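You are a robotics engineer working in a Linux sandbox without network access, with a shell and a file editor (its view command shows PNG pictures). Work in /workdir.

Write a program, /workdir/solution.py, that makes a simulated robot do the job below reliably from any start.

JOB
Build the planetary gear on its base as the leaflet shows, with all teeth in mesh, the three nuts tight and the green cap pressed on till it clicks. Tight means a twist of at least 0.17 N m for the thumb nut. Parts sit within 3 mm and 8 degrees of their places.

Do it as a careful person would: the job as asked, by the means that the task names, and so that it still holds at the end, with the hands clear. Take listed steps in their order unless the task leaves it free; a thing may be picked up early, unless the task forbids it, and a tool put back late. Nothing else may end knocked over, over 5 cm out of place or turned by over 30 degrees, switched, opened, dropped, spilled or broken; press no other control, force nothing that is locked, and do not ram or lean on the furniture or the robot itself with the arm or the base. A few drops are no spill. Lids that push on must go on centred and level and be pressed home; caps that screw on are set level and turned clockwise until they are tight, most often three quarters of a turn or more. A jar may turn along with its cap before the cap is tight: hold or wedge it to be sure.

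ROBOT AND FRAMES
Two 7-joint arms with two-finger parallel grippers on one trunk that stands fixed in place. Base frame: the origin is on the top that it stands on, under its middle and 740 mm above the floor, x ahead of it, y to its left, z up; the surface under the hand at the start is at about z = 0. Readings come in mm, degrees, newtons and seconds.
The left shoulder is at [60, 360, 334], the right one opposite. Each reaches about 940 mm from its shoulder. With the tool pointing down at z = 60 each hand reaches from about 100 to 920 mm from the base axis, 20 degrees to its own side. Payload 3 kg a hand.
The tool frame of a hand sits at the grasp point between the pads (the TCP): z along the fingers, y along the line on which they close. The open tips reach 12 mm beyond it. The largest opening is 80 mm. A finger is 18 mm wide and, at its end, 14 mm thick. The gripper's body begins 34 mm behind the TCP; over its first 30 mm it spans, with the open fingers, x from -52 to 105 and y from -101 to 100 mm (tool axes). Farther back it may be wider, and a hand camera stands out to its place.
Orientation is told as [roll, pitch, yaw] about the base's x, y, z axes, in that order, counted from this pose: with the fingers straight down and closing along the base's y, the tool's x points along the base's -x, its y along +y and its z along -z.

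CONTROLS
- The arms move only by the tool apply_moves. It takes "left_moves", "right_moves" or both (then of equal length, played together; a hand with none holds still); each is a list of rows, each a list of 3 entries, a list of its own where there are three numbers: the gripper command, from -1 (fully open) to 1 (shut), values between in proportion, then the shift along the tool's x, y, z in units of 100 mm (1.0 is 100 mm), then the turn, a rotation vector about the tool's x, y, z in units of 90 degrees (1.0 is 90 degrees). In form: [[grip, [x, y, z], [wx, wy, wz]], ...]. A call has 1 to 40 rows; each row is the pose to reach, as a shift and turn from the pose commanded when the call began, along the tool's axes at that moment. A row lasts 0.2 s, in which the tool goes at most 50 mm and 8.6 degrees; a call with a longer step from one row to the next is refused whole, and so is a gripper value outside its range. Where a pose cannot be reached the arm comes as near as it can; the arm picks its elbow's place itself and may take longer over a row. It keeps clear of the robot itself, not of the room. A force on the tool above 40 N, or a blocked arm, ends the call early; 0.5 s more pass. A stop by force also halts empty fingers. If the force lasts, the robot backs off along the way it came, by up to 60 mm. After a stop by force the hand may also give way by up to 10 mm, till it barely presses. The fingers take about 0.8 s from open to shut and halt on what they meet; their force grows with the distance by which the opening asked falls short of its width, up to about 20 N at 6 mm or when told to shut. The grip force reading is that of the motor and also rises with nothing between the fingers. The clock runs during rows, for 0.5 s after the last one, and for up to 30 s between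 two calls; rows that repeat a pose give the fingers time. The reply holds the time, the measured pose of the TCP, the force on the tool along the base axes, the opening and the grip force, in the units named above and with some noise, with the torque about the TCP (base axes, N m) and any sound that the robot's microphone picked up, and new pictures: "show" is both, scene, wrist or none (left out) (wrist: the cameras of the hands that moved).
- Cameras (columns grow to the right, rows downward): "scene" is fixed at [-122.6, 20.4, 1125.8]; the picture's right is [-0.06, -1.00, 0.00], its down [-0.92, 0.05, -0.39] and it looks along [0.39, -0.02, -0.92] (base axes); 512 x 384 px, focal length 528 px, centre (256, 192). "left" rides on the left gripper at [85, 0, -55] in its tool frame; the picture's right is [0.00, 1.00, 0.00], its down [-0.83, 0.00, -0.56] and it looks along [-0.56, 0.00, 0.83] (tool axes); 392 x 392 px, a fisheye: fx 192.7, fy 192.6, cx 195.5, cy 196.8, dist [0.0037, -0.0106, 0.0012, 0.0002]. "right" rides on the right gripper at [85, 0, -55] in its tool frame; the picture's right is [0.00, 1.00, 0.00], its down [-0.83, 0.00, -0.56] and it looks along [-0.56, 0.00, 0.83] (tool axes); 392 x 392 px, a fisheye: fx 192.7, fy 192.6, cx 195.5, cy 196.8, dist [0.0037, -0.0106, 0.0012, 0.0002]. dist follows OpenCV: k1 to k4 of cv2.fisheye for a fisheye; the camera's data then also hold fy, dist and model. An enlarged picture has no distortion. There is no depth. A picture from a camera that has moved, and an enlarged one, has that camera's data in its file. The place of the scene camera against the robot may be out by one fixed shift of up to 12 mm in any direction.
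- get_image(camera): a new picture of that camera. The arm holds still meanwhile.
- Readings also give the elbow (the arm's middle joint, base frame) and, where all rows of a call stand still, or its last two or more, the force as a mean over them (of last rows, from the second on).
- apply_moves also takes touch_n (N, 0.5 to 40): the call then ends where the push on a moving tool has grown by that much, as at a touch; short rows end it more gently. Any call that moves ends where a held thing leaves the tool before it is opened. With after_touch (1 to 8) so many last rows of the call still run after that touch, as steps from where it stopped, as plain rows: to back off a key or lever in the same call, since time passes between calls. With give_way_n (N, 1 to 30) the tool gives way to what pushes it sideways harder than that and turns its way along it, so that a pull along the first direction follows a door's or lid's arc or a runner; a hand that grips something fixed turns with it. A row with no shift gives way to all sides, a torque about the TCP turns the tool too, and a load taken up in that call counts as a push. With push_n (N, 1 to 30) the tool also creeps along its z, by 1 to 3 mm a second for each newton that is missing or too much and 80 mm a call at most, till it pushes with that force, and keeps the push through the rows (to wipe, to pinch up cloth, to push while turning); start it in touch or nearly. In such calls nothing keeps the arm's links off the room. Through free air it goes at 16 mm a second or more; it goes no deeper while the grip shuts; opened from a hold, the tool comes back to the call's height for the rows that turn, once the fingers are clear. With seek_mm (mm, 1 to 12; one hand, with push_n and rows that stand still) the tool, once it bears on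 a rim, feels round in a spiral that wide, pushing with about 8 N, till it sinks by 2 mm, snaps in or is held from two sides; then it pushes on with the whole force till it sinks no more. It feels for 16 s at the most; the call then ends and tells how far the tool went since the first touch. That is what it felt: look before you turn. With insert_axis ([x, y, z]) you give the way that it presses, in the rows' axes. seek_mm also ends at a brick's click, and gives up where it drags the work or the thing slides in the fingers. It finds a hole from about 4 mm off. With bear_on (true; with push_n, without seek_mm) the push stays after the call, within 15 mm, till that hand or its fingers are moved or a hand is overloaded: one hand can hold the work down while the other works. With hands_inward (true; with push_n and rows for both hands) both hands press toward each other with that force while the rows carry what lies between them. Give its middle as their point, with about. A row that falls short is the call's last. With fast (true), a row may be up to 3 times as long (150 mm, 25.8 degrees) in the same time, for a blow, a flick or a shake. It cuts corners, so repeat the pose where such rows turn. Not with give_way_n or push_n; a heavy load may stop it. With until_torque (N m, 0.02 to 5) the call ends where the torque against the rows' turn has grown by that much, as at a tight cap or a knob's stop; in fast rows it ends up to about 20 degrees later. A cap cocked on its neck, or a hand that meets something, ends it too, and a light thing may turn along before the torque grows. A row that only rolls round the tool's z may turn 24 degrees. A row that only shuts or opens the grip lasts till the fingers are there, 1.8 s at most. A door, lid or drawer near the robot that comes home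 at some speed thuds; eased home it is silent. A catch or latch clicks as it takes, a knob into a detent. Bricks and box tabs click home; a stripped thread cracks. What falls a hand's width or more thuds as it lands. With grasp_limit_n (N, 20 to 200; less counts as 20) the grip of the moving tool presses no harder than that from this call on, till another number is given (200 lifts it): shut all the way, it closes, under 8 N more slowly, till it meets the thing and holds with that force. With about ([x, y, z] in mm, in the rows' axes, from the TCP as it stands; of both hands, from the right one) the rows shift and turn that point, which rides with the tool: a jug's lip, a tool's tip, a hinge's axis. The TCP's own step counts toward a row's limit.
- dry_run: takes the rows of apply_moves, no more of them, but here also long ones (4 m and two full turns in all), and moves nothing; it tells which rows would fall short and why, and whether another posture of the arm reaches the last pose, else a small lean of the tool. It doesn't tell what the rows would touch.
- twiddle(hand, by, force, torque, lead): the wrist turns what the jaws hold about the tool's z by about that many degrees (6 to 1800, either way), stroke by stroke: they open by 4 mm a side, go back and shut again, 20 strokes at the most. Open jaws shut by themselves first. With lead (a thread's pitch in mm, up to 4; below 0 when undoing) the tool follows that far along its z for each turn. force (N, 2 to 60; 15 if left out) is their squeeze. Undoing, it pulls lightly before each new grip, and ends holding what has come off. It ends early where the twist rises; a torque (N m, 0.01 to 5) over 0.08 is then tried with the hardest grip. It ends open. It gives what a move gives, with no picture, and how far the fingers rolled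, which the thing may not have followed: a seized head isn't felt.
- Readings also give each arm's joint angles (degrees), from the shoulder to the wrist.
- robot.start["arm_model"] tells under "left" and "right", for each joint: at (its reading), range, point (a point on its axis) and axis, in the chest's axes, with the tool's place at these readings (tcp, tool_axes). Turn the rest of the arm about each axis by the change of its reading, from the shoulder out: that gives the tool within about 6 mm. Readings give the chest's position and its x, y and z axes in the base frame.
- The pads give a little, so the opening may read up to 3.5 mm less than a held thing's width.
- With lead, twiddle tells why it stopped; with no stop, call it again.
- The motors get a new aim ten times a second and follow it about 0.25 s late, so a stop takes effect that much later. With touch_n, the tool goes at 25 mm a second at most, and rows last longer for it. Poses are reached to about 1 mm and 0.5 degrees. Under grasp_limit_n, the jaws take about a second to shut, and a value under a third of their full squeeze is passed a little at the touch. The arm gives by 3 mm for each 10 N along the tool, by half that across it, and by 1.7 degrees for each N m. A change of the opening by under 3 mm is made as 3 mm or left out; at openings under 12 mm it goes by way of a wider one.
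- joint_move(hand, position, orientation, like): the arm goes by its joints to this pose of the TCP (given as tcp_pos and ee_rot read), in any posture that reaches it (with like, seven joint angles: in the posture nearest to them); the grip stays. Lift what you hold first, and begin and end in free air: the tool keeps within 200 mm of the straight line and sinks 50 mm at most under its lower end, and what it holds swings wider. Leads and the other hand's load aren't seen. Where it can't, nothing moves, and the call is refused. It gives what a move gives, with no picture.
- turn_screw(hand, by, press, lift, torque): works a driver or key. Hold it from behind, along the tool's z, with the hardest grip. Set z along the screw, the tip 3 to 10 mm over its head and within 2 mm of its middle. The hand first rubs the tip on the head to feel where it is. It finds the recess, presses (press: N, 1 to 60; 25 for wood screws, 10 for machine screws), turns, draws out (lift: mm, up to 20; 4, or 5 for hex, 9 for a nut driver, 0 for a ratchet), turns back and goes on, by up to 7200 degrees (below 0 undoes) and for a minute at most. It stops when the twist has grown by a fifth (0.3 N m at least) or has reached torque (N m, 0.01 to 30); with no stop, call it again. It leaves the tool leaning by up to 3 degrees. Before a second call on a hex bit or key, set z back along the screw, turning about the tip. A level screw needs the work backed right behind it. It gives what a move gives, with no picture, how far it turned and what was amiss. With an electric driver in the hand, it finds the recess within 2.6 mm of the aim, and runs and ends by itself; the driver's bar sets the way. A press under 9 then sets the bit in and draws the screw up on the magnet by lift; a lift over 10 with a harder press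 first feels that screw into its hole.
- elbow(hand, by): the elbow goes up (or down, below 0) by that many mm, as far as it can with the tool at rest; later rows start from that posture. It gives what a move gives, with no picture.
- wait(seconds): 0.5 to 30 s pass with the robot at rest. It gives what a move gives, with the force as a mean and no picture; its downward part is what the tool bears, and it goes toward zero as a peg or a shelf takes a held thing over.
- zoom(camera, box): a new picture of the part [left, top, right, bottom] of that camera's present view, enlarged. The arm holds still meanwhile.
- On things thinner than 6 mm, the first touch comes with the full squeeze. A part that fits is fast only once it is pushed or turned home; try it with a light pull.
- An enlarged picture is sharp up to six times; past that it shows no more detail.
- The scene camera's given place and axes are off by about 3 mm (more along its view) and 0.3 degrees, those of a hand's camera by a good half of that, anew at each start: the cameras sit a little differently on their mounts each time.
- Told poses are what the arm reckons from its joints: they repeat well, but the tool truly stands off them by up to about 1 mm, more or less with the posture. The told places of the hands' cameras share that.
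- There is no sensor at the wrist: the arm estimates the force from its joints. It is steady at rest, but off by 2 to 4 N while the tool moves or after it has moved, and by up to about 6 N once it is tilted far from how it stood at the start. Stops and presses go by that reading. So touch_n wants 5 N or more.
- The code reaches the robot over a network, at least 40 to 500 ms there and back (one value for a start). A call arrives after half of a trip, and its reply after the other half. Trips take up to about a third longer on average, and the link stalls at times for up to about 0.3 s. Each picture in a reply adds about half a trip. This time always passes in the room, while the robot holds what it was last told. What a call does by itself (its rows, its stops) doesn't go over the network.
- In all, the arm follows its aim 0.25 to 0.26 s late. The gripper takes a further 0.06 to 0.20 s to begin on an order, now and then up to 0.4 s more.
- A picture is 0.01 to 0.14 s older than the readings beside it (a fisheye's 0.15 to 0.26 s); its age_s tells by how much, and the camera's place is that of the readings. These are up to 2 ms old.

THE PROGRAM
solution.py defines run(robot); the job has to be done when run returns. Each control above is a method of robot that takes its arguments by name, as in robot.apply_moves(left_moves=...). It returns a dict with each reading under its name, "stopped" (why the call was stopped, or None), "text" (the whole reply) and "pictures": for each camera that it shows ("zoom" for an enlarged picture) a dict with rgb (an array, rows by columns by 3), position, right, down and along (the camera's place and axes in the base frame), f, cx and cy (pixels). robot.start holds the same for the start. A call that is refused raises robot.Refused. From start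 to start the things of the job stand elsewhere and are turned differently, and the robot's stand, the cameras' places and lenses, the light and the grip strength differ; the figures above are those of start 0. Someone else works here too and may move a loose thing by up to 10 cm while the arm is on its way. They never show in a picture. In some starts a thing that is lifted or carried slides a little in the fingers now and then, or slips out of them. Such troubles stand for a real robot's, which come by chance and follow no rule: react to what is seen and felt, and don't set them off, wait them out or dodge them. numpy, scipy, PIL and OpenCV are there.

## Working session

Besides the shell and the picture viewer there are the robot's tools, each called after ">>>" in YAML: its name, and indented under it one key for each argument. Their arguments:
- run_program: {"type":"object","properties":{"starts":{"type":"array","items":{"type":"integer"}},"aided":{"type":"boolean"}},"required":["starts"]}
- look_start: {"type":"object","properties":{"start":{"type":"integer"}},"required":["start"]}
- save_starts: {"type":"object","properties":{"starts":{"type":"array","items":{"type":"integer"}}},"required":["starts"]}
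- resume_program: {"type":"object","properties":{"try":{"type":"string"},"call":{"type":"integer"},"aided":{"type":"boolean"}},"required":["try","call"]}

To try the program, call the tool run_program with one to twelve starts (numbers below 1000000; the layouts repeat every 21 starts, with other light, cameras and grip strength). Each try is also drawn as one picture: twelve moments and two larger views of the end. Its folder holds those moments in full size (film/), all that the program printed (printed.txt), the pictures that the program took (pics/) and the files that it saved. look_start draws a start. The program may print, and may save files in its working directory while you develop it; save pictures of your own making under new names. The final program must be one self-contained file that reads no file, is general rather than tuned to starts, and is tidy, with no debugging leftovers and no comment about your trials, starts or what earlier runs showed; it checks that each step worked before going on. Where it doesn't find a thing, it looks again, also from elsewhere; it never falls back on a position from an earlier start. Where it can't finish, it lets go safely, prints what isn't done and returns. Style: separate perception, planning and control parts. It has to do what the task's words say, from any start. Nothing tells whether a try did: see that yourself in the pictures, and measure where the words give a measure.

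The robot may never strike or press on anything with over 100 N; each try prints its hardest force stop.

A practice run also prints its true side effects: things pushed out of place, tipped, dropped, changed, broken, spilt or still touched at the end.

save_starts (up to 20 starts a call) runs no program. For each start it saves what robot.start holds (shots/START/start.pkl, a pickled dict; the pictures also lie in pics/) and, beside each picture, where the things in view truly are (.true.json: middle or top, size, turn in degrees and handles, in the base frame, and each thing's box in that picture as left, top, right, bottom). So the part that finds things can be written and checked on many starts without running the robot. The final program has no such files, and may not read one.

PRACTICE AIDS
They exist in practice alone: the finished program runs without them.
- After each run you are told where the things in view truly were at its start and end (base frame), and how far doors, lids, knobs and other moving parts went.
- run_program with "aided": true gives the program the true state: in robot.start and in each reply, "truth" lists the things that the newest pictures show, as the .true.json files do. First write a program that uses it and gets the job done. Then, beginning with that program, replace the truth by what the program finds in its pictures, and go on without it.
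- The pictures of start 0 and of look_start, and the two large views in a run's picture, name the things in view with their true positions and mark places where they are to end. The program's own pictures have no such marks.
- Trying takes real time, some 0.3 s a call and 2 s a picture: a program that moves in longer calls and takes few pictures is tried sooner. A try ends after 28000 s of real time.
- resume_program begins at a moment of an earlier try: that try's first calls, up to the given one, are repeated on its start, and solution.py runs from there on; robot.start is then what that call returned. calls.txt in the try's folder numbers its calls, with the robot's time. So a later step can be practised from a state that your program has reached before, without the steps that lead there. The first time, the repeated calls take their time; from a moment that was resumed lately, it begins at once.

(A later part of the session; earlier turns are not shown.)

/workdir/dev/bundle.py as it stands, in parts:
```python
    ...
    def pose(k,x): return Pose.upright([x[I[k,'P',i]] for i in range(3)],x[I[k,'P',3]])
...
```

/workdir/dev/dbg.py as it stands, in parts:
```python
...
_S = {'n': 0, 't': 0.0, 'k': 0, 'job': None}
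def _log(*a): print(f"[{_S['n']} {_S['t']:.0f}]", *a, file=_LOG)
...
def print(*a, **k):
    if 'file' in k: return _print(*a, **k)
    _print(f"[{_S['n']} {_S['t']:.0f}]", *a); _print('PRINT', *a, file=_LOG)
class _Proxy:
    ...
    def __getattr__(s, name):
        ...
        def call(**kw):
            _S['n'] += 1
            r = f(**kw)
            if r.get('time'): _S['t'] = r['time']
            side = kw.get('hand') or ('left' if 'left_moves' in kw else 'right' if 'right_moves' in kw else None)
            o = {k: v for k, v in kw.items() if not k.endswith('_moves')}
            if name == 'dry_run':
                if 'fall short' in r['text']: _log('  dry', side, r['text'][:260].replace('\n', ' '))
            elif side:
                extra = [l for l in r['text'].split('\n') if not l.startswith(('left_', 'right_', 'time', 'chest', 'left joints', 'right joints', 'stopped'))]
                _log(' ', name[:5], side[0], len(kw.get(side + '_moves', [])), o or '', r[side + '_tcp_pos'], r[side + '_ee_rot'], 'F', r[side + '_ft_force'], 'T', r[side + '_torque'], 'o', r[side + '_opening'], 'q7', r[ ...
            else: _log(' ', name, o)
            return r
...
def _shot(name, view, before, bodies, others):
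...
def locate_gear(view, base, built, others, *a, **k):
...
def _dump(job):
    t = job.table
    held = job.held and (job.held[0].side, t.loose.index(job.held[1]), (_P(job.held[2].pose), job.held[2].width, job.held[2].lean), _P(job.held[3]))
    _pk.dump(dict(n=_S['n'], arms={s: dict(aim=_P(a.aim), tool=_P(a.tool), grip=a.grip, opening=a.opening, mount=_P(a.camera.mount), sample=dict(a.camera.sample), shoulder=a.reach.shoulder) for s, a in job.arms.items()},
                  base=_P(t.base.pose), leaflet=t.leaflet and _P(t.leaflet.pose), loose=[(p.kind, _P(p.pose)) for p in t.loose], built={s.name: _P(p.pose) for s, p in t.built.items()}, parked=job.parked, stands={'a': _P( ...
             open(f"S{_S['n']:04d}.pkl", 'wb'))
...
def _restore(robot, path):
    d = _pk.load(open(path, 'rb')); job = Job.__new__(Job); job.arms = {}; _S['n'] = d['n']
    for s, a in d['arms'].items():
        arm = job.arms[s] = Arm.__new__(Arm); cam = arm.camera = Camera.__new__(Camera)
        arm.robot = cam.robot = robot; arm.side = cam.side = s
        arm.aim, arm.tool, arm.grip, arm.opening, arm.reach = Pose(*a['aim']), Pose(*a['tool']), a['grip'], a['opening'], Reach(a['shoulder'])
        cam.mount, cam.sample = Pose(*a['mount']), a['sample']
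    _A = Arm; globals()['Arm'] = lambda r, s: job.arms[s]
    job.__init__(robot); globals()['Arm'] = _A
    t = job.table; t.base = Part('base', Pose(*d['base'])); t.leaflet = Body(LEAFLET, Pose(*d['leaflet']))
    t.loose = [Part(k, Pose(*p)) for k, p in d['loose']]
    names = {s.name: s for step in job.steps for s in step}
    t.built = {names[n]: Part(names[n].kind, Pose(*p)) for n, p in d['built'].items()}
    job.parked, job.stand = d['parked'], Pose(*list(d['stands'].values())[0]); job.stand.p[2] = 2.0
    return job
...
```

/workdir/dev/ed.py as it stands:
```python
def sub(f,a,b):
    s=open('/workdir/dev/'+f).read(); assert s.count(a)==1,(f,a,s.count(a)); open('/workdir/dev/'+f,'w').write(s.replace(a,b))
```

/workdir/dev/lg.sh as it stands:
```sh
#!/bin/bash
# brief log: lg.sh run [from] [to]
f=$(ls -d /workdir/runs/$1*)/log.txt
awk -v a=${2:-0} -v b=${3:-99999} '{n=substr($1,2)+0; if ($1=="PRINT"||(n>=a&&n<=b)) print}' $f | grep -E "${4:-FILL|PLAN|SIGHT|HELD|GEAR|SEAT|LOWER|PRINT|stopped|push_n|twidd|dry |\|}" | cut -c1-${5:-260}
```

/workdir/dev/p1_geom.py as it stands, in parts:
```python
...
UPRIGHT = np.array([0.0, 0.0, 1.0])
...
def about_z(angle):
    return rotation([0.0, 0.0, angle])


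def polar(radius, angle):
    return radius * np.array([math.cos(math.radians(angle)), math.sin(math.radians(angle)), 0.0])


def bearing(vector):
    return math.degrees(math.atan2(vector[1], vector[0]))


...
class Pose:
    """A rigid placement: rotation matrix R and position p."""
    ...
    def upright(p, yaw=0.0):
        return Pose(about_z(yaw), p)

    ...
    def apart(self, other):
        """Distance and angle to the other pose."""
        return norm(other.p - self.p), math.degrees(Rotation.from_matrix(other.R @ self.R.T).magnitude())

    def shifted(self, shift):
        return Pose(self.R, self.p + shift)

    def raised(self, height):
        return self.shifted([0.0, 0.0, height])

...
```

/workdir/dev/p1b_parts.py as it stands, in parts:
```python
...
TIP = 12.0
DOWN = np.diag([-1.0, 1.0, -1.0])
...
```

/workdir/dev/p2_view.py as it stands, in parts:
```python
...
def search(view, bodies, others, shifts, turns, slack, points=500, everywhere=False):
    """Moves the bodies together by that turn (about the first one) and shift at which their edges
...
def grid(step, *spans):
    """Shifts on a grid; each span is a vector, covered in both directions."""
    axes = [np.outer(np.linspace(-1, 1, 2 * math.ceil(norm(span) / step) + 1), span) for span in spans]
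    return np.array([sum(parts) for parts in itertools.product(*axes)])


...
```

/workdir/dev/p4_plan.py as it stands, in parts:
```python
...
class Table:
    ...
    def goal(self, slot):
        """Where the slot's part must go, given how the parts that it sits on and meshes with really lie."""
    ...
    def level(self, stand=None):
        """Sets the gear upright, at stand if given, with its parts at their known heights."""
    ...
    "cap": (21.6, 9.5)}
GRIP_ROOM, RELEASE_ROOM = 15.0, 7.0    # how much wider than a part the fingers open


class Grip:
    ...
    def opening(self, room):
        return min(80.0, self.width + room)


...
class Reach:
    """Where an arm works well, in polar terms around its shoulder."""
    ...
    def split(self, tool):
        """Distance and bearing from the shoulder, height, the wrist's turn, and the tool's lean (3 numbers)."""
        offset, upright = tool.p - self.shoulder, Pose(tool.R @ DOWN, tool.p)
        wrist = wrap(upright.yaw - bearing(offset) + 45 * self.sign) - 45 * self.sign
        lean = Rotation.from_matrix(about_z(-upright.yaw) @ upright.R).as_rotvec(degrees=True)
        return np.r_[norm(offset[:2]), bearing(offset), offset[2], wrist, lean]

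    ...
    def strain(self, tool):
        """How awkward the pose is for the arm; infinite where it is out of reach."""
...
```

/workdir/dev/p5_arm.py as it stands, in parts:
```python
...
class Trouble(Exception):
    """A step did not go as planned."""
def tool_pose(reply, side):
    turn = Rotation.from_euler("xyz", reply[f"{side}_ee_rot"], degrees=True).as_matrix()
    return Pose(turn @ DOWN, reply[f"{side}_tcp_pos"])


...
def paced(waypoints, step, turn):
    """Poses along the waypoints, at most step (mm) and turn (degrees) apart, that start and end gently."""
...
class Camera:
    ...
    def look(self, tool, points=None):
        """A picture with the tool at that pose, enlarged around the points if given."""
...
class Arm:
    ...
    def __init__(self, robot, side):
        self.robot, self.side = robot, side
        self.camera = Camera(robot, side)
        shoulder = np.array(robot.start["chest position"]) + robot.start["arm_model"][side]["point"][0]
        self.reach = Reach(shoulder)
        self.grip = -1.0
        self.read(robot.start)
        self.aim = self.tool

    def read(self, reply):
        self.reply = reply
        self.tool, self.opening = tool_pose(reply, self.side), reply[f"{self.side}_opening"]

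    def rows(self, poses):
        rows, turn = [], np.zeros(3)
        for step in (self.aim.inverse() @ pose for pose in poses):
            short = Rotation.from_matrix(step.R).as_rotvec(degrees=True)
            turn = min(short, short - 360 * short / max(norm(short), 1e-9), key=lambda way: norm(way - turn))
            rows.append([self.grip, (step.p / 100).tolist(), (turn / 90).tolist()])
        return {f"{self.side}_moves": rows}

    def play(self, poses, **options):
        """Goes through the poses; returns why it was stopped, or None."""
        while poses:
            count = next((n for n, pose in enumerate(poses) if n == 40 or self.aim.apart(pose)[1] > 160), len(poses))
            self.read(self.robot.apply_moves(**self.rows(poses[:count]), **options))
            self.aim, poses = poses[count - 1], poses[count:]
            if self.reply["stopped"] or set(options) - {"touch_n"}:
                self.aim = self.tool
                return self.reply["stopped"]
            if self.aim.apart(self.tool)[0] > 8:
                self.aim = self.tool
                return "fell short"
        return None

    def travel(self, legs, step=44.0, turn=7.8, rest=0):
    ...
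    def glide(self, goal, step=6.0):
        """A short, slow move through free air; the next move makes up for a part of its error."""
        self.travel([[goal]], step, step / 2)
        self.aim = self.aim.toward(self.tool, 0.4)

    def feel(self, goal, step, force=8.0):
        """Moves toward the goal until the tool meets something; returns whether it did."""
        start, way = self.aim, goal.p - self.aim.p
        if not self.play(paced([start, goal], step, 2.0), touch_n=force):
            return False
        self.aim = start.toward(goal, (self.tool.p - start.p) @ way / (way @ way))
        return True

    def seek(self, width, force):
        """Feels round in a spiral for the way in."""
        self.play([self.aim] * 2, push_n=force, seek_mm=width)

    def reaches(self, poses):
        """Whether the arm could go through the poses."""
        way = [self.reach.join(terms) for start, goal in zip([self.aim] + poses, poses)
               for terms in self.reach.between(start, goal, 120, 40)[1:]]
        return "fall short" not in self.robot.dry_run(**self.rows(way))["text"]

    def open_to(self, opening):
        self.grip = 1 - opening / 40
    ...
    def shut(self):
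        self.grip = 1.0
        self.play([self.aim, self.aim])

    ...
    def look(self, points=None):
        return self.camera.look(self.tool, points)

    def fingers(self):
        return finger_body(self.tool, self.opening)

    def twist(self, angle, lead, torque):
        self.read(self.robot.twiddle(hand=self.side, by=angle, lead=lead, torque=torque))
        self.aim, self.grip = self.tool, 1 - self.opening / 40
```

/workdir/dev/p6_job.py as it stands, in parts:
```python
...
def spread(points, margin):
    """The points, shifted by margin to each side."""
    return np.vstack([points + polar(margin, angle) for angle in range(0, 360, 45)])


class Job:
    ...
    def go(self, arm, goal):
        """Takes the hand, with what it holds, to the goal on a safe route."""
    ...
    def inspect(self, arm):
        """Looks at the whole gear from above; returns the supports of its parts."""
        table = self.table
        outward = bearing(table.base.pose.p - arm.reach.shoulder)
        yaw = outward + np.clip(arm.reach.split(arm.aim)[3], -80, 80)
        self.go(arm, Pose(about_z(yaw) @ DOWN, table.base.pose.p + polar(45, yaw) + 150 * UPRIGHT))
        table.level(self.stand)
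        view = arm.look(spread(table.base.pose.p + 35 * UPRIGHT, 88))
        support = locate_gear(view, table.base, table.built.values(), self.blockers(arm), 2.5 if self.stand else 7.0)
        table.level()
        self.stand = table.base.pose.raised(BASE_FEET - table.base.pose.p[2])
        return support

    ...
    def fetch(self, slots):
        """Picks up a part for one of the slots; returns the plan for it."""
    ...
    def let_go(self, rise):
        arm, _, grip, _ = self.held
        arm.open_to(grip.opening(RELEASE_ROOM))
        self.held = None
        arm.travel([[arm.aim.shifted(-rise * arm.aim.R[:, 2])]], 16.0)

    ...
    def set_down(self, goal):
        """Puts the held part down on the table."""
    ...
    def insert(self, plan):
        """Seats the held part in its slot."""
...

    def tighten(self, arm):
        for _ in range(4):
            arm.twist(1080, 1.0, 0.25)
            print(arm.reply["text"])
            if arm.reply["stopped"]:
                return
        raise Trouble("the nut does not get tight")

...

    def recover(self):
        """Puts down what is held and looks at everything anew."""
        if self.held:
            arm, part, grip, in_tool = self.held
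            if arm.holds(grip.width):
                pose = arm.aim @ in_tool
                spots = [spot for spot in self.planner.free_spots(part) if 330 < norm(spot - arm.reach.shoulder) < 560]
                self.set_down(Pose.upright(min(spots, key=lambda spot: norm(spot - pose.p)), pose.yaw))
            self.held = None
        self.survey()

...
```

```bash
cd /workdir; grep -h "  dry" runs/*/log.txt | cut -c1-330 | awk 'NR%25==1' | head -12; cat dev/ed.py; cat build.py 2>/dev/null || cat dev/build.py; grep -h SURVEY runs/*/log.txt | cut -c1-60 | sort -u | head -20; ls dev
```

```text
[53 88]   dry right right hand would fall short: row 1, 2, 3 (row 1: joint 4, 7 at its end (1 is at the shoulder); short by 606.0 mm and 122.0 degrees; another posture of the arm reaches the last pose)
def sub(f,a,b):
    s=open('/workdir/dev/'+f).read(); assert s.count(a)==1,(f,a,s.count(a)); open('/workdir/dev/'+f,'w').write(s.replace(a,b))
import sys,glob,argparse
ap=argparse.ArgumentParser(); ap.add_argument('--final',action='store_true'); ap.add_argument('--resume'); ap.add_argument('--stop'); ap.add_argument('--extra'); a=ap.parse_args()
s=''.join(open(f).read() for f in sorted(glob.glob('/workdir/dev/p[0-9]*.py')))
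if not a.final:
    s+=f'\nRESUME={a.resume!r}\nSTOP_AT={a.stop!r}\n'+open('/workdir/dev/dbg.py').read()
    if a.extra: s+=open(a.extra).read()
compile(s,'solution.py','exec'); open('/workdir/solution.py','w').write(s); print(len(s.splitlines()),'lines')
[336 506] SURVEY base [295.23  90.02   2.85] yaw -0.2 tilt 0
[43 73] SURVEY base [301.16 -10.03  -0.81] yaw 0.1 tilt 0.0 
[503 1321] SURVEY base [293.88  89.18   2.88] yaw 0.3 tilt 0
[6 7] SURVEY base [293.    -6.06   0.  ] yaw 0.0 tilt 0.0 le
[6 7] SURVEY base [294.    -6.37   2.  ] yaw 0.0 tilt 0.0 le
[6 7] SURVEY base [294.    -9.08   0.  ] yaw 0.0 tilt 0.0 le
[6 8] SURVEY base [295.    -7.27   2.  ] yaw 0.0 tilt 0.0 le
[6 8] SURVEY base [295.    -9.06   0.  ] yaw 0.0 tilt 0.0 le
[6 9] SURVEY base [295.    91.58   2.  ] yaw 0.0 tilt 0.0 le
[6 9] SURVEY base [295.    92.24   0.  ] yaw 0.0 tilt 0.0 le
[622 1819] SURVEY base [294.44  90.05   2.73] yaw -0.1 tilt 
[646 1935] SURVEY base [294.44  90.05   2.73] yaw -0.1 tilt 
[670 2052] SURVEY base [294.44  90.05   2.73] yaw -0.1 tilt 
X0.pkl
b2.py
b3.py
b4.py
build.py
bundle.py
cal.py
cal_shapes.py
calb.py
dbg.py
e1.py
e2.py
e3.py
e4.py
e5.py
ed.py
env.py
f1.py
f2.py
lg.sh
lib0.py
mont.py
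p0_head.py
p1_geom.py
p1b_parts.py
p2_view.py
p3_find.py
p4_plan.py
p5_arm.py
p6_job.py
t_plan.py
t_state.py
tools.py
v1.py
v2.py
v3.py
v4.py
v5.py
v6.py
v7.py
v8.py
```

```bash
cd /workdir/dev; python3 - <<'E'
from ed import sub
# ---- arm ----
sub('p5_arm.py','''        shoulder = np.array(robot.start["chest position"]) + robot.start["arm_model"][side]["point"][0]
        self.reach = Reach(shoulder)
        self.grip = -1.0
''','''        self.model = robot.start["arm_model"][side]
        self.reach = Reach(np.array(robot.start["chest position"]) + self.model["point"][0])
        self.grip, self.heard = -1.0, ""
''')
sub('p5_arm.py','''        self.reply = reply
        self.tool, self.opening = tool_pose(reply, self.side), reply[f"{self.side}_opening"]
''','''        self.tool, self.opening = tool_pose(reply, self.side), reply[f"{self.side}_opening"]
        self.joints = reply[f"{self.side}_joint angles"]
        self.heard += str(reply.get("heard", ""))
        return reply["stopped"]
''')
sub('p5_arm.py','''    def play(self, poses, **options):
        """Goes through the poses; returns why it was stopped, or None."""
        while poses:
            count = next((n for n, pose in enumerate(poses) if n == 40 or self.aim.apart(pose)[1] > 160), len(poses))
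            self.read(self.robot.apply_moves(**self.rows(poses[:count]), **options))
            self.aim, poses = poses[count - 1], poses[count:]
            if self.reply["stopped"] or set(options) - {"touch_n"}:
                self.aim = self.tool
                return self.reply["stopped"]
            if self.aim.apart(self.tool)[0] > 8:
                self.aim = self.tool
                return "fell short"
        return None
''','''    def play(self, poses, most=160, **options):
        """Goes through the poses, turning by at most so many degrees a call; returns why it was stopped, or None."""
        while poses:
            count = next((n for n, pose in enumerate(poses) if n == 40 or self.aim.apart(pose)[1] > most), len(poses))
            stopped = self.read(self.robot.apply_moves(**self.rows(poses[:count]), **options))
            self.aim, poses = poses[count - 1], poses[count:]
            if stopped or self.aim.apart(self.tool)[0] > 8:
                self.aim = self.tool
                return stopped or "fell short"
        return None
''')
sub('p5_arm.py','''        self.play([self.aim] * 2, push_n=force, seek_mm=width)
''','''        self.play([self.aim] * 2, push_n=force, seek_mm=width)
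        self.aim = self.tool

    def press(self, force):
        """Pushes along the tool with that force, and comes away again."""
        self.play([self.aim] * 15, push_n=force)
        self.play(paced([self.aim, self.aim.shifted(-30 * self.aim.R[:, 2])], 10.0, 1.0))
        self.aim = self.tool
''')
sub('p5_arm.py','''    def twist(self, angle, lead, torque):
        self.read(self.robot.twiddle(hand=self.side, by=angle, lead=lead, torque=torque))
        self.aim, self.grip = self.tool, 1 - self.opening / 40
''','''    def roll_room(self):
        """How far the wrist can roll the tool back (below 0) and on about its z."""
        sense = np.sign(np.dot(self.model["axis"][6], self.model["tool_axes"][2]))
        return np.sort(sense * (np.array(self.model["range"][6]) - self.joints[6])) + [14, -14]

    def roll(self, angle, pace=23.0, sink=0.0, **options):
        """Sets the fingers, sinks, and rolls about the tool's z by pace degrees a row; returns why it was stopped."""
        start = self.aim.shifted(sink * self.aim.R[:, 2])
        angles = np.linspace(0, angle, math.ceil(abs(angle) / pace) + 1)
        return self.play([self.aim] + [start @ Pose.upright(np.zeros(3), angle) for angle in angles], 360, **options)
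''')
# ---- job ----
sub('p6_job.py','''        outward = bearing(table.base.pose.p - arm.reach.shoulder)
        yaw = outward + np.clip(arm.reach.split(arm.aim)[3], -80, 80)
        self.go(arm, Pose(about_z(yaw) @ DOWN, table.base.pose.p + polar(45, yaw) + 150 * UPRIGHT))
''','''        poses = [Pose(about_z(yaw) @ DOWN, table.base.pose.p + polar(45, yaw) + 150 * UPRIGHT) for yaw in range(0, 360, 10)]
        self.go(arm, min(poses, key=lambda pose: arm.reach.strain(pose)
                         + abs(arm.reach.split(pose)[3] - arm.reach.split(arm.aim)[3]) / 60))
''')
s=open('p6_job.py').read()
a=s.index('    def tighten(self, arm):'); b=s.index('    def recover(self):')
s=s[:a]+'''    def nut_gap(self, arm, slot, nut):
        """How far the nut between the fingers is seen to stand above its seat."""
        table = self.table
        table.level(self.stand)
        view = arm.look(spread(table.goal(slot).p, 30))
        nut.pose = table.goal(slot)
        locate_gear(view, table.base, table.built.values(), [arm.fingers(), nut])
        table.level()
        nut.pose = table.goal(slot)
        search(view, [nut], [arm.fingers()], grid(0.3, 9 * UPRIGHT, [0.3, 0, 0], [0, 0.3, 0]), [np.eye(3)], 0.3)
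        return nut.pose.p[2] - table.goal(slot).p[2]

    def tighten(self, arm, slot):
        """Screws the held nut down, stroke by stroke, until it resists twice in a row."""
        _, nut, grip, _ = self.held
        turned, resisted = 0.0, 0
        for _ in range(16):
            pace = 23.0 if turned < 1600 else 8.0
            before, arm.grip = arm.roll_room()[1], 1.0
            stopped = arm.roll(min(before, 38 * pace), pace, until_torque=NUT_TORQUE)
            stroke = before - arm.roll_room()[1]
            turned += stroke
            resisted = 0 if not stopped else resisted + 1 if stroke < 45 else 1
            if resisted == 2:
                return
            arm.grip = 1 - grip.opening(RELEASE_ROOM) / 40
            arm.roll(-60.0 if resisted else arm.roll_room()[0], sink=NUT_PITCH * stroke / 360)
        raise Trouble("the nut does not get tight")

    def press_home(self, arm, cap):
        """Presses on the cap with the shut fingers until it clicks."""
        arm.grip = 1.0
        above = Pose(about_z(Pose(arm.aim.R @ DOWN, arm.aim.p).yaw) @ DOWN, cap.pose.p).raised(cap.shape.height + TIP + 12)
        arm.glide(above.raised(10))
        arm.glide(above)
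        arm.feel(above.raised(-14), 2.0, 6.0)
        arm.press(29.0)

    def fill(self, slots):
        """Fills one of the slots, or brings a part for them within reach."""
        plan = self.fetch(slots)
        if not plan.slot:
            self.set_down(plan.goal)
            return
        arm, part, slot = self.arms[plan.side], plan.part, plan.slot
        arm.heard = ""
        seen = self.insert(plan)
        if slot.kind == "nut":
            self.tighten(arm, slot)
        seated = arm.tool @ seen
        part.pose = Pose.upright([*seated.p[:2], self.table.goal(slot).p[2]], seated.yaw)
        self.let_go(28.0)
        if slot.kind == "cap":
            self.press_home(arm, part)
        self.table.loose.remove(part)
        self.table.built[slot] = part
        if self.inspect(arm)[part] < 0.4:
            print(f"the {slot.name} looks out of place")

'''+s[b:]
open('p6_job.py','w').write(s)
sub('p4_plan.py','''GRIP_ROOM, RELEASE_ROOM = 15.0, 7.0    # how much wider than a part the fingers open
''','''GRIP_ROOM, RELEASE_ROOM = 15.0, 7.0    # how much wider than a part the fingers open
NUT_PITCH, NUT_TORQUE = 1.0, 0.22
''')
sub('dbg.py',"""'o', r[side + '_opening'], 'q7', r[side + '_joint angles'][6],""","""'o', r[side + '_opening'], 'q', [round(q) for q in r[side + '_joint angles']],""")
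sub('dbg.py',"""opening=a.opening, mount""","""opening=a.opening, model=a.model, joints=a.joints, mount""")
sub('dbg.py',"""        cam.mount, cam.sample = Pose(*a['mount']), a['sample']
""","""        cam.mount, cam.sample = Pose(*a['mount']), a['sample']
        arm.model = a.get('model') or _pk.load(open('/workdir/shots/9/start.pkl', 'rb'))['arm_model'][s]; arm.joints = robot.start[s + '_joint angles']; arm.heard = ''
""")
sub('dbg.py',"""(r['stopped'] or '')[:170 if name != 'apply_moves' or 'push_n' in kw else 70]""","""(r['stopped'] or '')[:70 if 'touch_n' in kw else 200]""")
E
cat > /tmp/x3.py <<'E'
_tight = Job.tighten
def _probe_room(job, arm):
    for other in (arm,):
        lo, hi = other.roll_room()
        for end in (lo, hi):
            poses = [other.aim @ Pose.upright(np.zeros(3), a) for a in np.linspace(0, end, int(abs(end) / 20) + 2)[1:]]
            _log('ROOM', round(end), len(poses), other.robot.dry_run(**other.rows(poses))['text'][:400].replace('\n', ' / '))
def _gap(job, arm, slot):
    nut = job.held[1]
    g = job.nut_gap(arm, slot, nut)
    _log('GAP', round(g, 2), nut.pose.p); _shot('gap', _S['view'], [], [nut], [arm.fingers()])
def tighten(self, arm, slot):
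    first = not any(s.kind == 'nut' for s in self.table.built)
    _probe_room(self, arm)
    _gap(self, arm, slot)
    try: _tight(self, arm, slot)
    except Trouble as t: _log('TROUBLE', t)
    _gap(self, arm, slot)
    if first:
        arm.grip = 0.2; arm.roll(arm.roll_room()[0] * 0.8)
        _log('free turn'); arm.roll(15, 5.0); arm.roll(15, 5.0)
        arm.shut()
        for k in range(3): arm.roll(3, 3.0)
        for k in range(3): arm.roll(10, 5.0)
        arm.roll(40, 5.0)
        for t in (0.15, 0.3, 0.45):
            arm.grip = 0.2; arm.roll(-30); arm.roll(5); arm.shut(); arm.roll(40, 3.0, until_torque=t)
        _gap(self, arm, slot)
Job.tighten = tighten
_ph = Job.press_home
def press_home(self, arm, cap):
    _ph(self, arm, cap); _log('HEARD', repr(arm.heard))
Job.press_home = press_home
E
python3 build.py --resume /workdir/runs/014_start9/S0433.pkl --extra /tmp/x3.py
```

```text
1772 lines
```

>>> resume_program:
  try: "014_start9"
  call: 433

```text
start 9: the program ran to its end; ended at 1150 s after 238 calls; force stops 0; side effects: none; picture: runs/015_start9/film.png
truly, at the start (base frame, mm): bronze bush middle [459.0, 362.0, 5.0], turned -98.0 degrees; planet carrier middle [356.0, 237.0, 11.0], turned -86.0 degrees; ring gear middle [195.0, 208.0, 13.0], turned -69.0 degrees; planet gear middle [161.0, 425.0, 9.0], turned -124.0 degrees; planet gear middle [360.0, 469.0, 9.0], turned -115.0 degrees; planet gear middle [279.0, 427.0, 9.0], turned -99.0 degrees; sun gear middle [404.0, 351.0, 12.0], turned -96.0 degrees; planet carrier middle [431.0, -86.0, 11.0], turned -74.0 degrees; ring gear middle [178.0, -138.0, 13.0], turned -83.0 degrees; planet gear middle [219.0, -270.0, 9.0], turned -76.0 degrees; planet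 gear middle [292.0, -320.0, 9.0], turned -113.0 degrees; sun gear middle [283.0, -396.0, 12.0], turned -107.0 degrees; top bridge middle [492.0, -237.0, 8.0], turned -90.0 degrees; white handwheel middle [322.0, 350.0, 14.0], turned -86.0 degrees; thumb nut middle [436.0, 267.0, 7.0], turned -117.0 degrees; thumb nut middle [376.0, 527.0, 7.0], turned -94.0 degrees
truly, at the end (base frame, mm): bronze bush middle [295.0, 90.0, 18.0], turned -98.0 degrees; planet carrier middle [287.0, 91.0, 59.0], turned -95.0 degrees; ring gear middle [304.0, 90.0, 51.0], turned -90.0 degrees; planet gear middle [259.0, 93.0, 63.0], turned -157.0 degrees; planet gear middle [314.0, 121.0, 38.0], turned -133.0 degrees; planet gear middle [259.0, 91.0, 38.0], turned -104.0 degrees; sun gear middle [295.0, 90.0, 41.0], turned -94.0 degrees; planet carrier middle [286.0, 90.0, 34.0], turned -92.0 degrees; ring gear middle [290.0, 82.0, 27.0], turned 150.0 degrees; planet gear middle [316.0, 120.0, 63.0], turned -96.0 degrees; planet gear middle [311.0, 58.0, 63.0], turned -67.0 degrees; top bridge middle [314.0, 90.0, 72.0], turned -90.0 degrees; white handwheel middle [295.0, 90.0, 87.0], turned -107.0 degrees; thumb nut middle [369.0, 90.0, 86.0], turned -144.0 degrees; thumb nut middle [258.0, 154.0, 86.0], turned -131.0 degrees; thumb nut middle [258.0, 26.0, 86.0], turned -104.0 degrees
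[549 921] the nut c looks out of place
```

```bash
cd /workdir; dev/lg.sh 015_start9 449 520 "." 5000 | cut -c1-400 | sed -e 's/ apply / /' 
```

```text
[449 673]   zoom {'camera': 'left', 'box': [143, 179, 248, 285]}
[449 673]    HELD nut 1.00  shift [ 0.58  0.07 -0.51] turn [-0.06 -0.04  0.  ]
[449 673] GEAR cpu 0.3 base 0.81 [295.04  90.     3.07] yaw 0.20 tilt 0.11 moved [-0.18 -0.02  1.07]
[449 673]        ring 1 0.89 (0.4,0.0) -0.1 | ring 2 0.78 (0.5,0.2) -0.4 | bridge 1.00 (0.3,0.2) -0.3
[449 673] SEAT [368.74  90.47  95.66] [ -0.16   0.04 -40.12]
[450 675]   l 2  [367.8, 90.8, 112.4] [-0.1, 0.1, -40.3] F [0.6, -0.1, 0.1] T [0.03, -0.16, -0.14] o 23.7 q [-6, 5, 46, 154, -9, 22, 7]  
[451 676]   l 2  [369.1, 90.5, 107.8] [-0.1, 0.0, -40.3] F [1.1, -0.5, -0.1] T [0.19, -0.07, -0.15] o 23.7 q [-6, 6, 45, 154, -12, 22, 9]  
[452 678]   l 6 {'touch_n': 5.0} [368.8, 90.6, 102.5] [-0.1, 0.1, -40.3] F [1.7, 0.2, -0.4] T [0.16, 0.01, -0.05] o 23.7 q [-5, 8, 43, 154, -14, 21, 11] stopped in row 6 (left hand): the force on the tool changed by as much 
[452 678] LOWER short 6.84 off [0.06 0.13 6.84]
[453 678] ROOM -94 5 every row is in reach
[454 678] ROOM 206 11 every row is in reach
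[455 678]   zoom {'camera': 'left', 'box': [148, 185, 242, 280]}
[455 678] GEAR cpu 0.3 base 0.77 [294.77  90.47   3.19] yaw 0.19 tilt 0.13 moved [-0.45  0.45  1.19]
[455 678]        ring 1 0.65 (0.4,-0.4) -0.2 | ring 2 0.80 (0.5,0.3) -0.6 | bridge 0.97 (0.4,0.0) -0.3
[455 678] GAP 6.9 [368.81  90.34  87.09]
[456 682]   l 11 {'until_torque': 0.22} [370.3, 89.2, 102.9] [0.0, 0.4, 113.6] F [5.7, -4.8, -4.9] T [0.15, -0.04, -0.05] o 23.7 q [-41, 27, 73, 150, -53, 33, -168]  
[457 686]   l 14  [368.9, 90.7, 102.4] [0.2, 0.2, 27.5] F [1.0, -1.2, -1.6] T [0.21, 0.12, -0.12] o 31.7 q [7, 6, 32, 154, -9, 21, 75]  
[458 692]   l 14 {'until_torque': 0.22} [370.1, 89.8, 102.8] [0.2, 0.3, 116.8] F [3.6, -2.0, 2.3] T [0.19, -0.02, -0.11] o 23.7 q [-40, 26, 72, 150, -52, 32, -166]  
[459 696]   l 14  [368.6, 91.1, 101.5] [0.1, 0.3, 28.6] F [0.7, 0.6, -0.4] T [0.07, -0.12, -0.04] o 31.7 q [8, 6, 31, 154, -9, 21, 76]  
[460 699]   l 14 {'until_torque': 0.22} [370.3, 89.3, 102.0] [0.1, 0.2, 117.0] F [8.4, -3.0, -0.1] T [-0.12, -0.03, -0.01] o 23.7 q [-40, 25, 72, 150, -51, 31, -166]  
[461 704]   l 14  [368.8, 90.1, 100.6] [0.1, 0.2, 28.8] F [1.9, -0.1, -1.2] T [-0.03, 0.13, 0.08] o 31.7 q [9, 7, 30, 154, -9, 20, 76]  
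[462 707]   l 14 {'until_torque': 0.22} [370.0, 89.6, 101.3] [0.2, 0.4, 116.9] F [6.3, -4.9, -0.4] T [0.12, -0.21, -0.09] o 23.7 q [-39, 25, 71, 151, -50, 31, -167]  
[463 711]   l 14  [368.9, 90.6, 99.9] [-0.2, 0.2, 29.3] F [0.7, -1.3, 0.8] T [0.16, 0.05, -0.07] o 31.7 q [10, 7, 29, 154, -9, 20, 76]  
[464 716]   l 14 {'until_torque': 0.22} [369.9, 90.1, 100.1] [0.2, 0.0, 117.5] F [4.7, -2.5, -0.3] T [0.11, -0.09, -0.05] o 23.7 q [-38, 24, 71, 150, -50, 31, -166]  
[465 719]   l 14  [368.2, 91.1, 99.3] [0.3, 0.1, 29.4] F [0.9, 1.1, -0.4] T [-0.16, 0.0, -0.15] o 31.7 q [11, 7, 28, 154, -9, 20, 77]  
[466 725]   l 14 {'until_torque': 0.22} [370.2, 89.4, 100.0] [-0.1, 0.1, 116.5] F [4.9, -4.0, 0.6] T [0.17, -0.27, -0.2] o 23.7 q [-38, 24, 70, 151, -50, 30, -167]  
[467 729]   l 14  [368.6, 90.5, 98.8] [-0.2, 0.3, 29.4] F [1.0, 0.5, 0.1] T [0.13, -0.28, 0.01] o 31.7 q [12, 7, 28, 154, -8, 20, 76]  
[468 733]   l 14 {'until_torque': 0.22} [370.2, 89.7, 99.6] [0.1, 0.5, 117.5] F [5.7, -4.4, 1.1] T [0.14, -0.36, -0.11] o 23.7 q [-37, 23, 70, 151, -49, 29, -167]  
[469 737]   l 14  [368.7, 91.1, 98.0] [-0.1, 0.2, 30.5] F [-0.5, -1.5, -1.0] T [0.18, -0.26, -0.05] o 31.7 q [12, 7, 27, 154, -8, 20, 78]  
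[470 745]   l 37 {'until_torque': 0.22} [369.9, 89.9, 98.5] [0.0, -0.1, 117.4] F [4.7, -0.6, -1.7] T [-0.03, -0.18, -0.16] o 23.7 q [-36, 22, 68, 151, -47, 29, -168]  
[471 749]   l 14  [368.8, 90.6, 97.6] [-0.2, 0.2, 30.6] F [1.5, -1.5, -0.4] T [0.21, 0.07, -0.22] o 31.7 q [14, 7, 26, 154, -8, 20, 77]  
[472 753]   l 37 {'until_torque': 0.22} [369.3, 90.0, 97.6] [-0.2, 0.0, -22.3] F [-0.6, 2.3, 0.1] T [-0.1, -0.16, -0.07] o 23.7 q [7, 8, 31, 154, -11, 20, 27] stopped in row 10 (left hand): the torque grew by the amount asked; the commanded pose is now the measured one 
[473 755]   l 5  [369.1, 90.2, 97.5] [-0.2, 0.0, 38.2] F [1.3, 0.0, -1.9] T [0.18, -0.08, -0.02] o 31.7 q [16, 7, 23, 154, -8, 19, 85]  
[474 758]   l 38 {'until_torque': 0.22} [369.5, 89.8, 97.6] [-0.1, 0.1, -2.2] F [-0.3, -0.6, -0.6] T [0.16, -0.03, -0.06] o 23.7 q [12, 7, 27, 154, -10, 20, 46] stopped in row 9 (left hand): the torque grew by the amount asked; the commanded pose is now the measured one 
[475 758]   zoom {'camera': 'left', 'box': [148, 187, 245, 285]}
[475 758] GEAR cpu 0.3 base 0.00 [295.08  89.95   2.37] yaw 0.04 tilt 0.07 moved [-0.15 -0.07  0.37]
[475 758]        ring 2 0.76 (0.3,0.3) -0.5 | bridge 0.98 (0.6,0.0) -0.3
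[475 758] GAP 0.9 [369.08  89.76  80.27]
[476 760]   l 5  [369.4, 89.8, 97.6] [-0.1, 0.0, 45.7] F [0.0, -0.9, -0.8] T [0.21, -0.11, -0.07] o 31.7 q [18, 7, 21, 154, -7, 20, 92]  
[476 760] free turn
[477 762]   l 5  [369.5, 90.0, 97.3] [-0.1, 0.1, 30.3] F [-0.4, -1.6, -2.4] T [0.28, -0.14, -0.13] o 31.7 q [17, 7, 23, 154, -8, 20, 77]  
[478 764]   l 5  [369.6, 90.1, 97.1] [-0.1, 0.1, 15.3] F [0.3, -1.0, -1.5] T [0.32, -0.23, -0.1] o 31.7 q [15, 7, 24, 154, -8, 20, 62]  
[479 765]   l 2  [369.8, 89.7, 98.3] [-0.1, 0.1, 15.4] F [0.9, -2.1, 0.0] T [0.51, -0.26, -0.11] o 24.2 q [15, 7, 25, 154, -8, 20, 62]  
[480 766]   l 3  [369.9, 89.7, 98.2] [-0.1, 0.0, 12.7] F [0.2, -0.5, 2.5] T [0.27, -0.16, 0.12] o 24.2 q [14, 7, 25, 154, -8, 20, 60]  
[481 768]   l 3  [369.9, 89.7, 98.1] [-0.1, 0.0, 9.5] F [1.9, -0.7, -0.7] T [0.23, 0.0, 0.1] o 24.2 q [14, 7, 25, 154, -9, 20, 57]  
[482 769]   l 3  [370.0, 89.7, 98.1] [-0.1, 0.0, 6.5] F [0.5, -0.1, 0.2] T [0.13, -0.01, 0.0] o 24.2 q [14, 7, 26, 154, -9, 20, 54]  
[483 770]   l 4  [370.0, 89.7, 98.1] [-0.1, 0.0, -3.5] F [0.7, -2.5, -0.1] T [0.36, 0.05, 0.16] o 23.7 q [12, 7, 27, 154, -9, 20, 44]  
[484 772]   l 4  [370.1, 89.6, 98.1] [-0.1, 0.0, -13.2] F [0.0, -1.7, -0.6] T [0.33, -0.1, 0.1] o 23.9 q [11, 7, 28, 154, -10, 20, 35]  
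[485 773]   l 4  [370.1, 89.6, 98.2] [-0.1, 0.0, -23.5] F [0.8, -1.6, -0.1] T [0.25, 0.01, -0.02] o 24.2 q [10, 7, 29, 154, -10, 20, 25]  
[486 776]   l 10  [369.9, 89.3, 98.2] [0.0, 0.0, -63.6] F [-1.0, -1.5, -1.5] T [0.09, 0.12, -0.19] o 23.9 q [5, 8, 34, 154, -12, 20, -14]  
[487 777]   l 4  [369.8, 89.3, 97.9] [-0.1, 0.0, -33.4] F [-1.5, -0.4, -0.6] T [0.08, -0.28, -0.06] o 31.7 q [10, 7, 30, 154, -10, 20, 15]  
[488 778]   l 3  [369.9, 89.3, 97.8] [-0.1, 0.0, -38.7] F [-0.8, -0.7, -1.4] T [0.15, -0.19, -0.07] o 31.7 q [9, 8, 30, 154, -11, 20, 10]  
[489 780]   l 2  [370.0, 89.5, 97.8] [-0.1, 0.1, -38.6] F [-0.2, 0.2, -1.2] T [0.09, -0.2, -0.17] o 23.7 q [9, 8, 30, 154, -11, 20, 10]  
[490 781]   l 16 {'until_torque': 0.15} [370.0, 89.5, 97.8] [-0.1, 0.1, -39.4] F [-0.1, -0.3, -1.5] T [0.15, -0.08, -0.11] o 23.7 q [9, 8, 30, 154, -11, 20, 9] stopped in row 4 (left hand): the torque grew by the amount asked; the commanded pose is now the measured one 
[491 783]   l 4  [369.8, 89.5, 97.6] [-0.1, 0.1, -9.0] F [1.3, -1.5, -2.6] T [0.19, 0.11, -0.05] o 31.7 q [13, 7, 26, 154, -9, 20, 38]  
[492 784]   l 3  [369.8, 89.3, 97.5] [-0.1, 0.1, -14.4] F [0.6, -1.3, -1.8] T [0.21, 0.0, -0.09] o 31.7 q [12, 7, 27, 154, -9, 20, 33]  
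[493 785]   l 2  [369.8, 89.5, 97.4] [-0.1, 0.1, -14.3] F [0.6, -0.6, -1.6] T [0.13, 0.05, 0.02] o 23.9 q [12, 7, 27, 154, -9, 20, 33]  
[494 790]   l 16 {'until_torque': 0.3} [369.8, 89.4, 97.5] [0.0, 0.1, -54.2] F [-0.5, 0.6, -2.3] T [0.05, -0.05, -0.01] o 24.2 q [7, 8, 31, 154, -12, 20, -5]  
[495 792]   l 4  [369.6, 89.5, 97.9] [-0.1, 0.1, -24.3] F [0.9, -0.1, -0.9] T [0.11, 0.05, -0.09] o 32.2 q [12, 7, 28, 154, -9, 20, 24]  
[496 793]   l 3  [369.6, 89.5, 97.8] [-0.1, 0.1, -29.5] F [0.2, 0.4, -0.3] T [0.0, 0.07, -0.05] o 32.2 q [11, 7, 28, 154, -10, 20, 18]  
[497 794]   l 2  [369.6, 89.6, 97.8] [-0.1, 0.1, -29.5] F [0.5, 0.6, -0.2] T [0.02, 0.03, -0.11] o 23.9 q [11, 7, 28, 154, -10, 20, 19]  
[498 798]   l 16 {'until_torque': 0.45} [369.6, 89.7, 97.8] [0.0, 0.2, -69.0] F [1.8, -1.4, -0.3] T [0.26, 0.09, -0.14] o 23.7 q [6, 8, 33, 154, -12, 20, -19]  
[499 798]   zoom {'camera': 'left', 'box': [147, 189, 243, 285]}
[499 798] GEAR cpu 0.3 base 0.62 [295.05  90.64   2.88] yaw 0.13 tilt 0.14 moved [-0.17  0.62  0.88]
[499 798]        ring 1 0.87 (0.4,-0.6) -0.3 | ring 2 0.78 (0.8,0.4) -0.6 | bridge 0.96 (0.6,0.0) -0.2
[499 798] GAP 0.9 [369.26  91.06  80.78]
[500 800]   l 1  [369.6, 89.7, 97.8] [0.0, 0.2, -69.6] F [1.5, -1.9, -0.6] T [0.34, 0.07, -0.25] o 31.7 q [6, 8, 33, 154, -12, 20, -20]  
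[501 802]   l 4  [369.5, 89.1, 126.0] [0.0, 0.2, -69.6] F [1.8, -1.2, -0.5] T [0.36, -0.03, -0.05] o 31.7 q [5, 2, 36, 154, -2, 25, -27]  
[502 804]   l 8  [302.6, 46.3, 153.0] [0.1, -0.1, -79.9] F [0.3, -0.8, -0.2] T [0.18, -0.13, -0.04] o 31.7 q [13, -7, 41, 157, 10, 29, -35]  
[503 804]   zoom {'camera': 'left', 'box': [112, 38, 276, 203]}
[503 804] GEAR cpu 0.7 base 0.48 [295.07  89.34   2.62] yaw 0.04 tilt 0.40 moved [-0.15 -0.69  0.62]
[503 804]        carrier 1 0.38 (-0.1,-0.9) -1.3 | ring 1 0.49 (0.5,-0.1) -0.2 | p1a 0.75 (1.2,-0.8) 1.5 | p1c 0.30 (-0.4,-0.7) 0.2 | p1b 0.74 (0.1,0.4) 1.3 | sun 1 0.10 (0.8,-0.8) -4.4 | carrier 2 0.50 (1.2,-1.3) -5.9 | ring 2 0.55 (0.9,0.2) -0.3 | p2c 0.70 (-1.7,-1.6) 8.4 | p2a 0.73 (3.1,-1.8) 7.8 | p2b 0.68 (0.8,2.9) 8.0 | sun 2 0.65 (0.5,-0.4) -18.4 | bridge 0.79 (0.7,0.1) -0.2 | nut a 0.89 (1
[503 804] === FILL ['nut b', 'nut c']
[504 808]   l 7  [302.4, 46.1, 199.7] [0.1, -0.1, -79.9] F [2.6, 0.6, -0.9] T [0.01, 0.24, -0.13] o 31.7 q [14, -17, 40, 155, 17, 39, -40]  
[505 813]   l 23  [342.1, 642.6, 299.8] [0.0, 0.0, 45.0] F [-0.5, -1.5, 0.7] T [0.19, -0.13, -0.11] o 31.7 q [-46, -24, 1, 148, 1, 55, 0]  
[507 813] PLAN nut c right cost 3.4 lean 0.0 [ 398.29 -417.43   17.  ] [343. -10.  17.  50.] -> [258.17  25.5   96.62] [433.  63.  97. -13.]
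[509 817]   r 17  [462.7, -363.6, 79.6] [-0.1, 0.1, 39.7] F [-1.3, 0.0, 0.2] T [-0.07, -0.09, 0.16] o 39.3 q [114, -19, -124, 152, -45, 23, -8]  
[510 817]   zoom {'camera': 'right', 'box': [149, 46, 243, 127]}
[510 817] SIGHT nut support 0.99 [ 397.4  -416.34    0.  ] yaw -0.0 tilt 0.0 moved [-0.88  1.09  0.  ]
[512 817] PLAN nut c right cost 3.4 lean 0.0 [ 397.4  -416.34   17.  ] [342.  -9.  17.  49.] -> [258.17  25.5   96.62] [433.  63.  97. -13.]
[513 820]   r 9  [396.2, -417.4, 46.3] [-0.1, 0.1, 39.7] F [-1.1, -0.7, 0.6] T [0.03, -0.04, 0.13] o 39.3 q [113, -18, -137, 159, -60, 14, -6]  
[514 821]   r 2  [396.4, -417.6, 35.9] [0.0, 0.1, 39.7] F [-0.6, 0.3, 0.6] T [-0.09, 0.0, 0.2] o 39.3 q [116, -20, -141, 158, -66, 14, -2]  
[515 823]   r 5 {'touch_n': 8.0} [396.8, -417.0, 16.4] [-0.1, 0.1, 40.2] F [-1.2, -0.3, -0.4] T [-0.05, -0.09, 0.16] o 39.3 q [116, -26, -143, 155, -77, 16, 7]  
[516 824]   r 2  [396.7, -417.0, 16.3] [-0.1, 0.1, 40.2] F [-1.1, -0.5, -0.3] T [-0.03, -0.06, 0.16] o 23.7 q [116, -26, -143, 155, -77, 16, 7]  
[517 829]   r 21  [257.0, 24.1, 126.2] [-0.3, 0.0, 50.2] F [-1.1, -1.3, -0.3] T [0.04, -0.03, -0.02] o 23.7 q [162, -21, -104, 148, -40, 33, 41]  
[518 830]   r 1  [256.9, 24.0, 122.0] [-0.3, 0.0, 50.2] F [-0.7, -0.9, -0.1] T [-0.12, -0.02, 0.11] o 23.7 q [163, -22, -106, 148, -41, 33, 42]  
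[519 830]   zoom {'camera': 'right', 'box': [144, 181, 247, 286]}
[519 830]    HELD nut 1.00  shift [ 0.95 -0.06 -0.37] turn [ 0.06 -0.11 -0.  ]
[519 830] GEAR cpu 0.6 base 0.55 [294.13  89.46   2.71] yaw 0.30 tilt 0.13 moved [-0.99 -0.15  0.71]
[519 830]        ring 1 0.80 (0.2,-0.1) -0.4 | p1c 0.53 (-1.0,-0.5) -0.2 | p1b 0.70 (0.8,0.7) 1.3 | sun 1 0.65 (1.4,-0.3) -5.8 | carrier 2 0.87 (1.4,-1.0) -6.4 | ring 2 0.78 (0.6,0.3) -0.4 | p2c 0.78 (-1.7,-1.6) 7.2 | p2b 0.87 (1.0,2.8) 7.3 | sun 2 1.00 (0.8,0.6) -17.5 | bridge 0.98 (0.1,0.0) -0.3
[519 830] SEAT [257.5   25.21  95.64] [-0.04  0.21 50.23]
[520 832]   r 2  [257.2, 23.8, 111.8] [0.1, -0.1, 50.2] F [-0.9, -0.5, -0.8] T [-0.11, -0.04, 0.03] o 23.7 q [163, -27, -108, 147, -50, 34, 47]  
PRINT the nut c looks out of place
```

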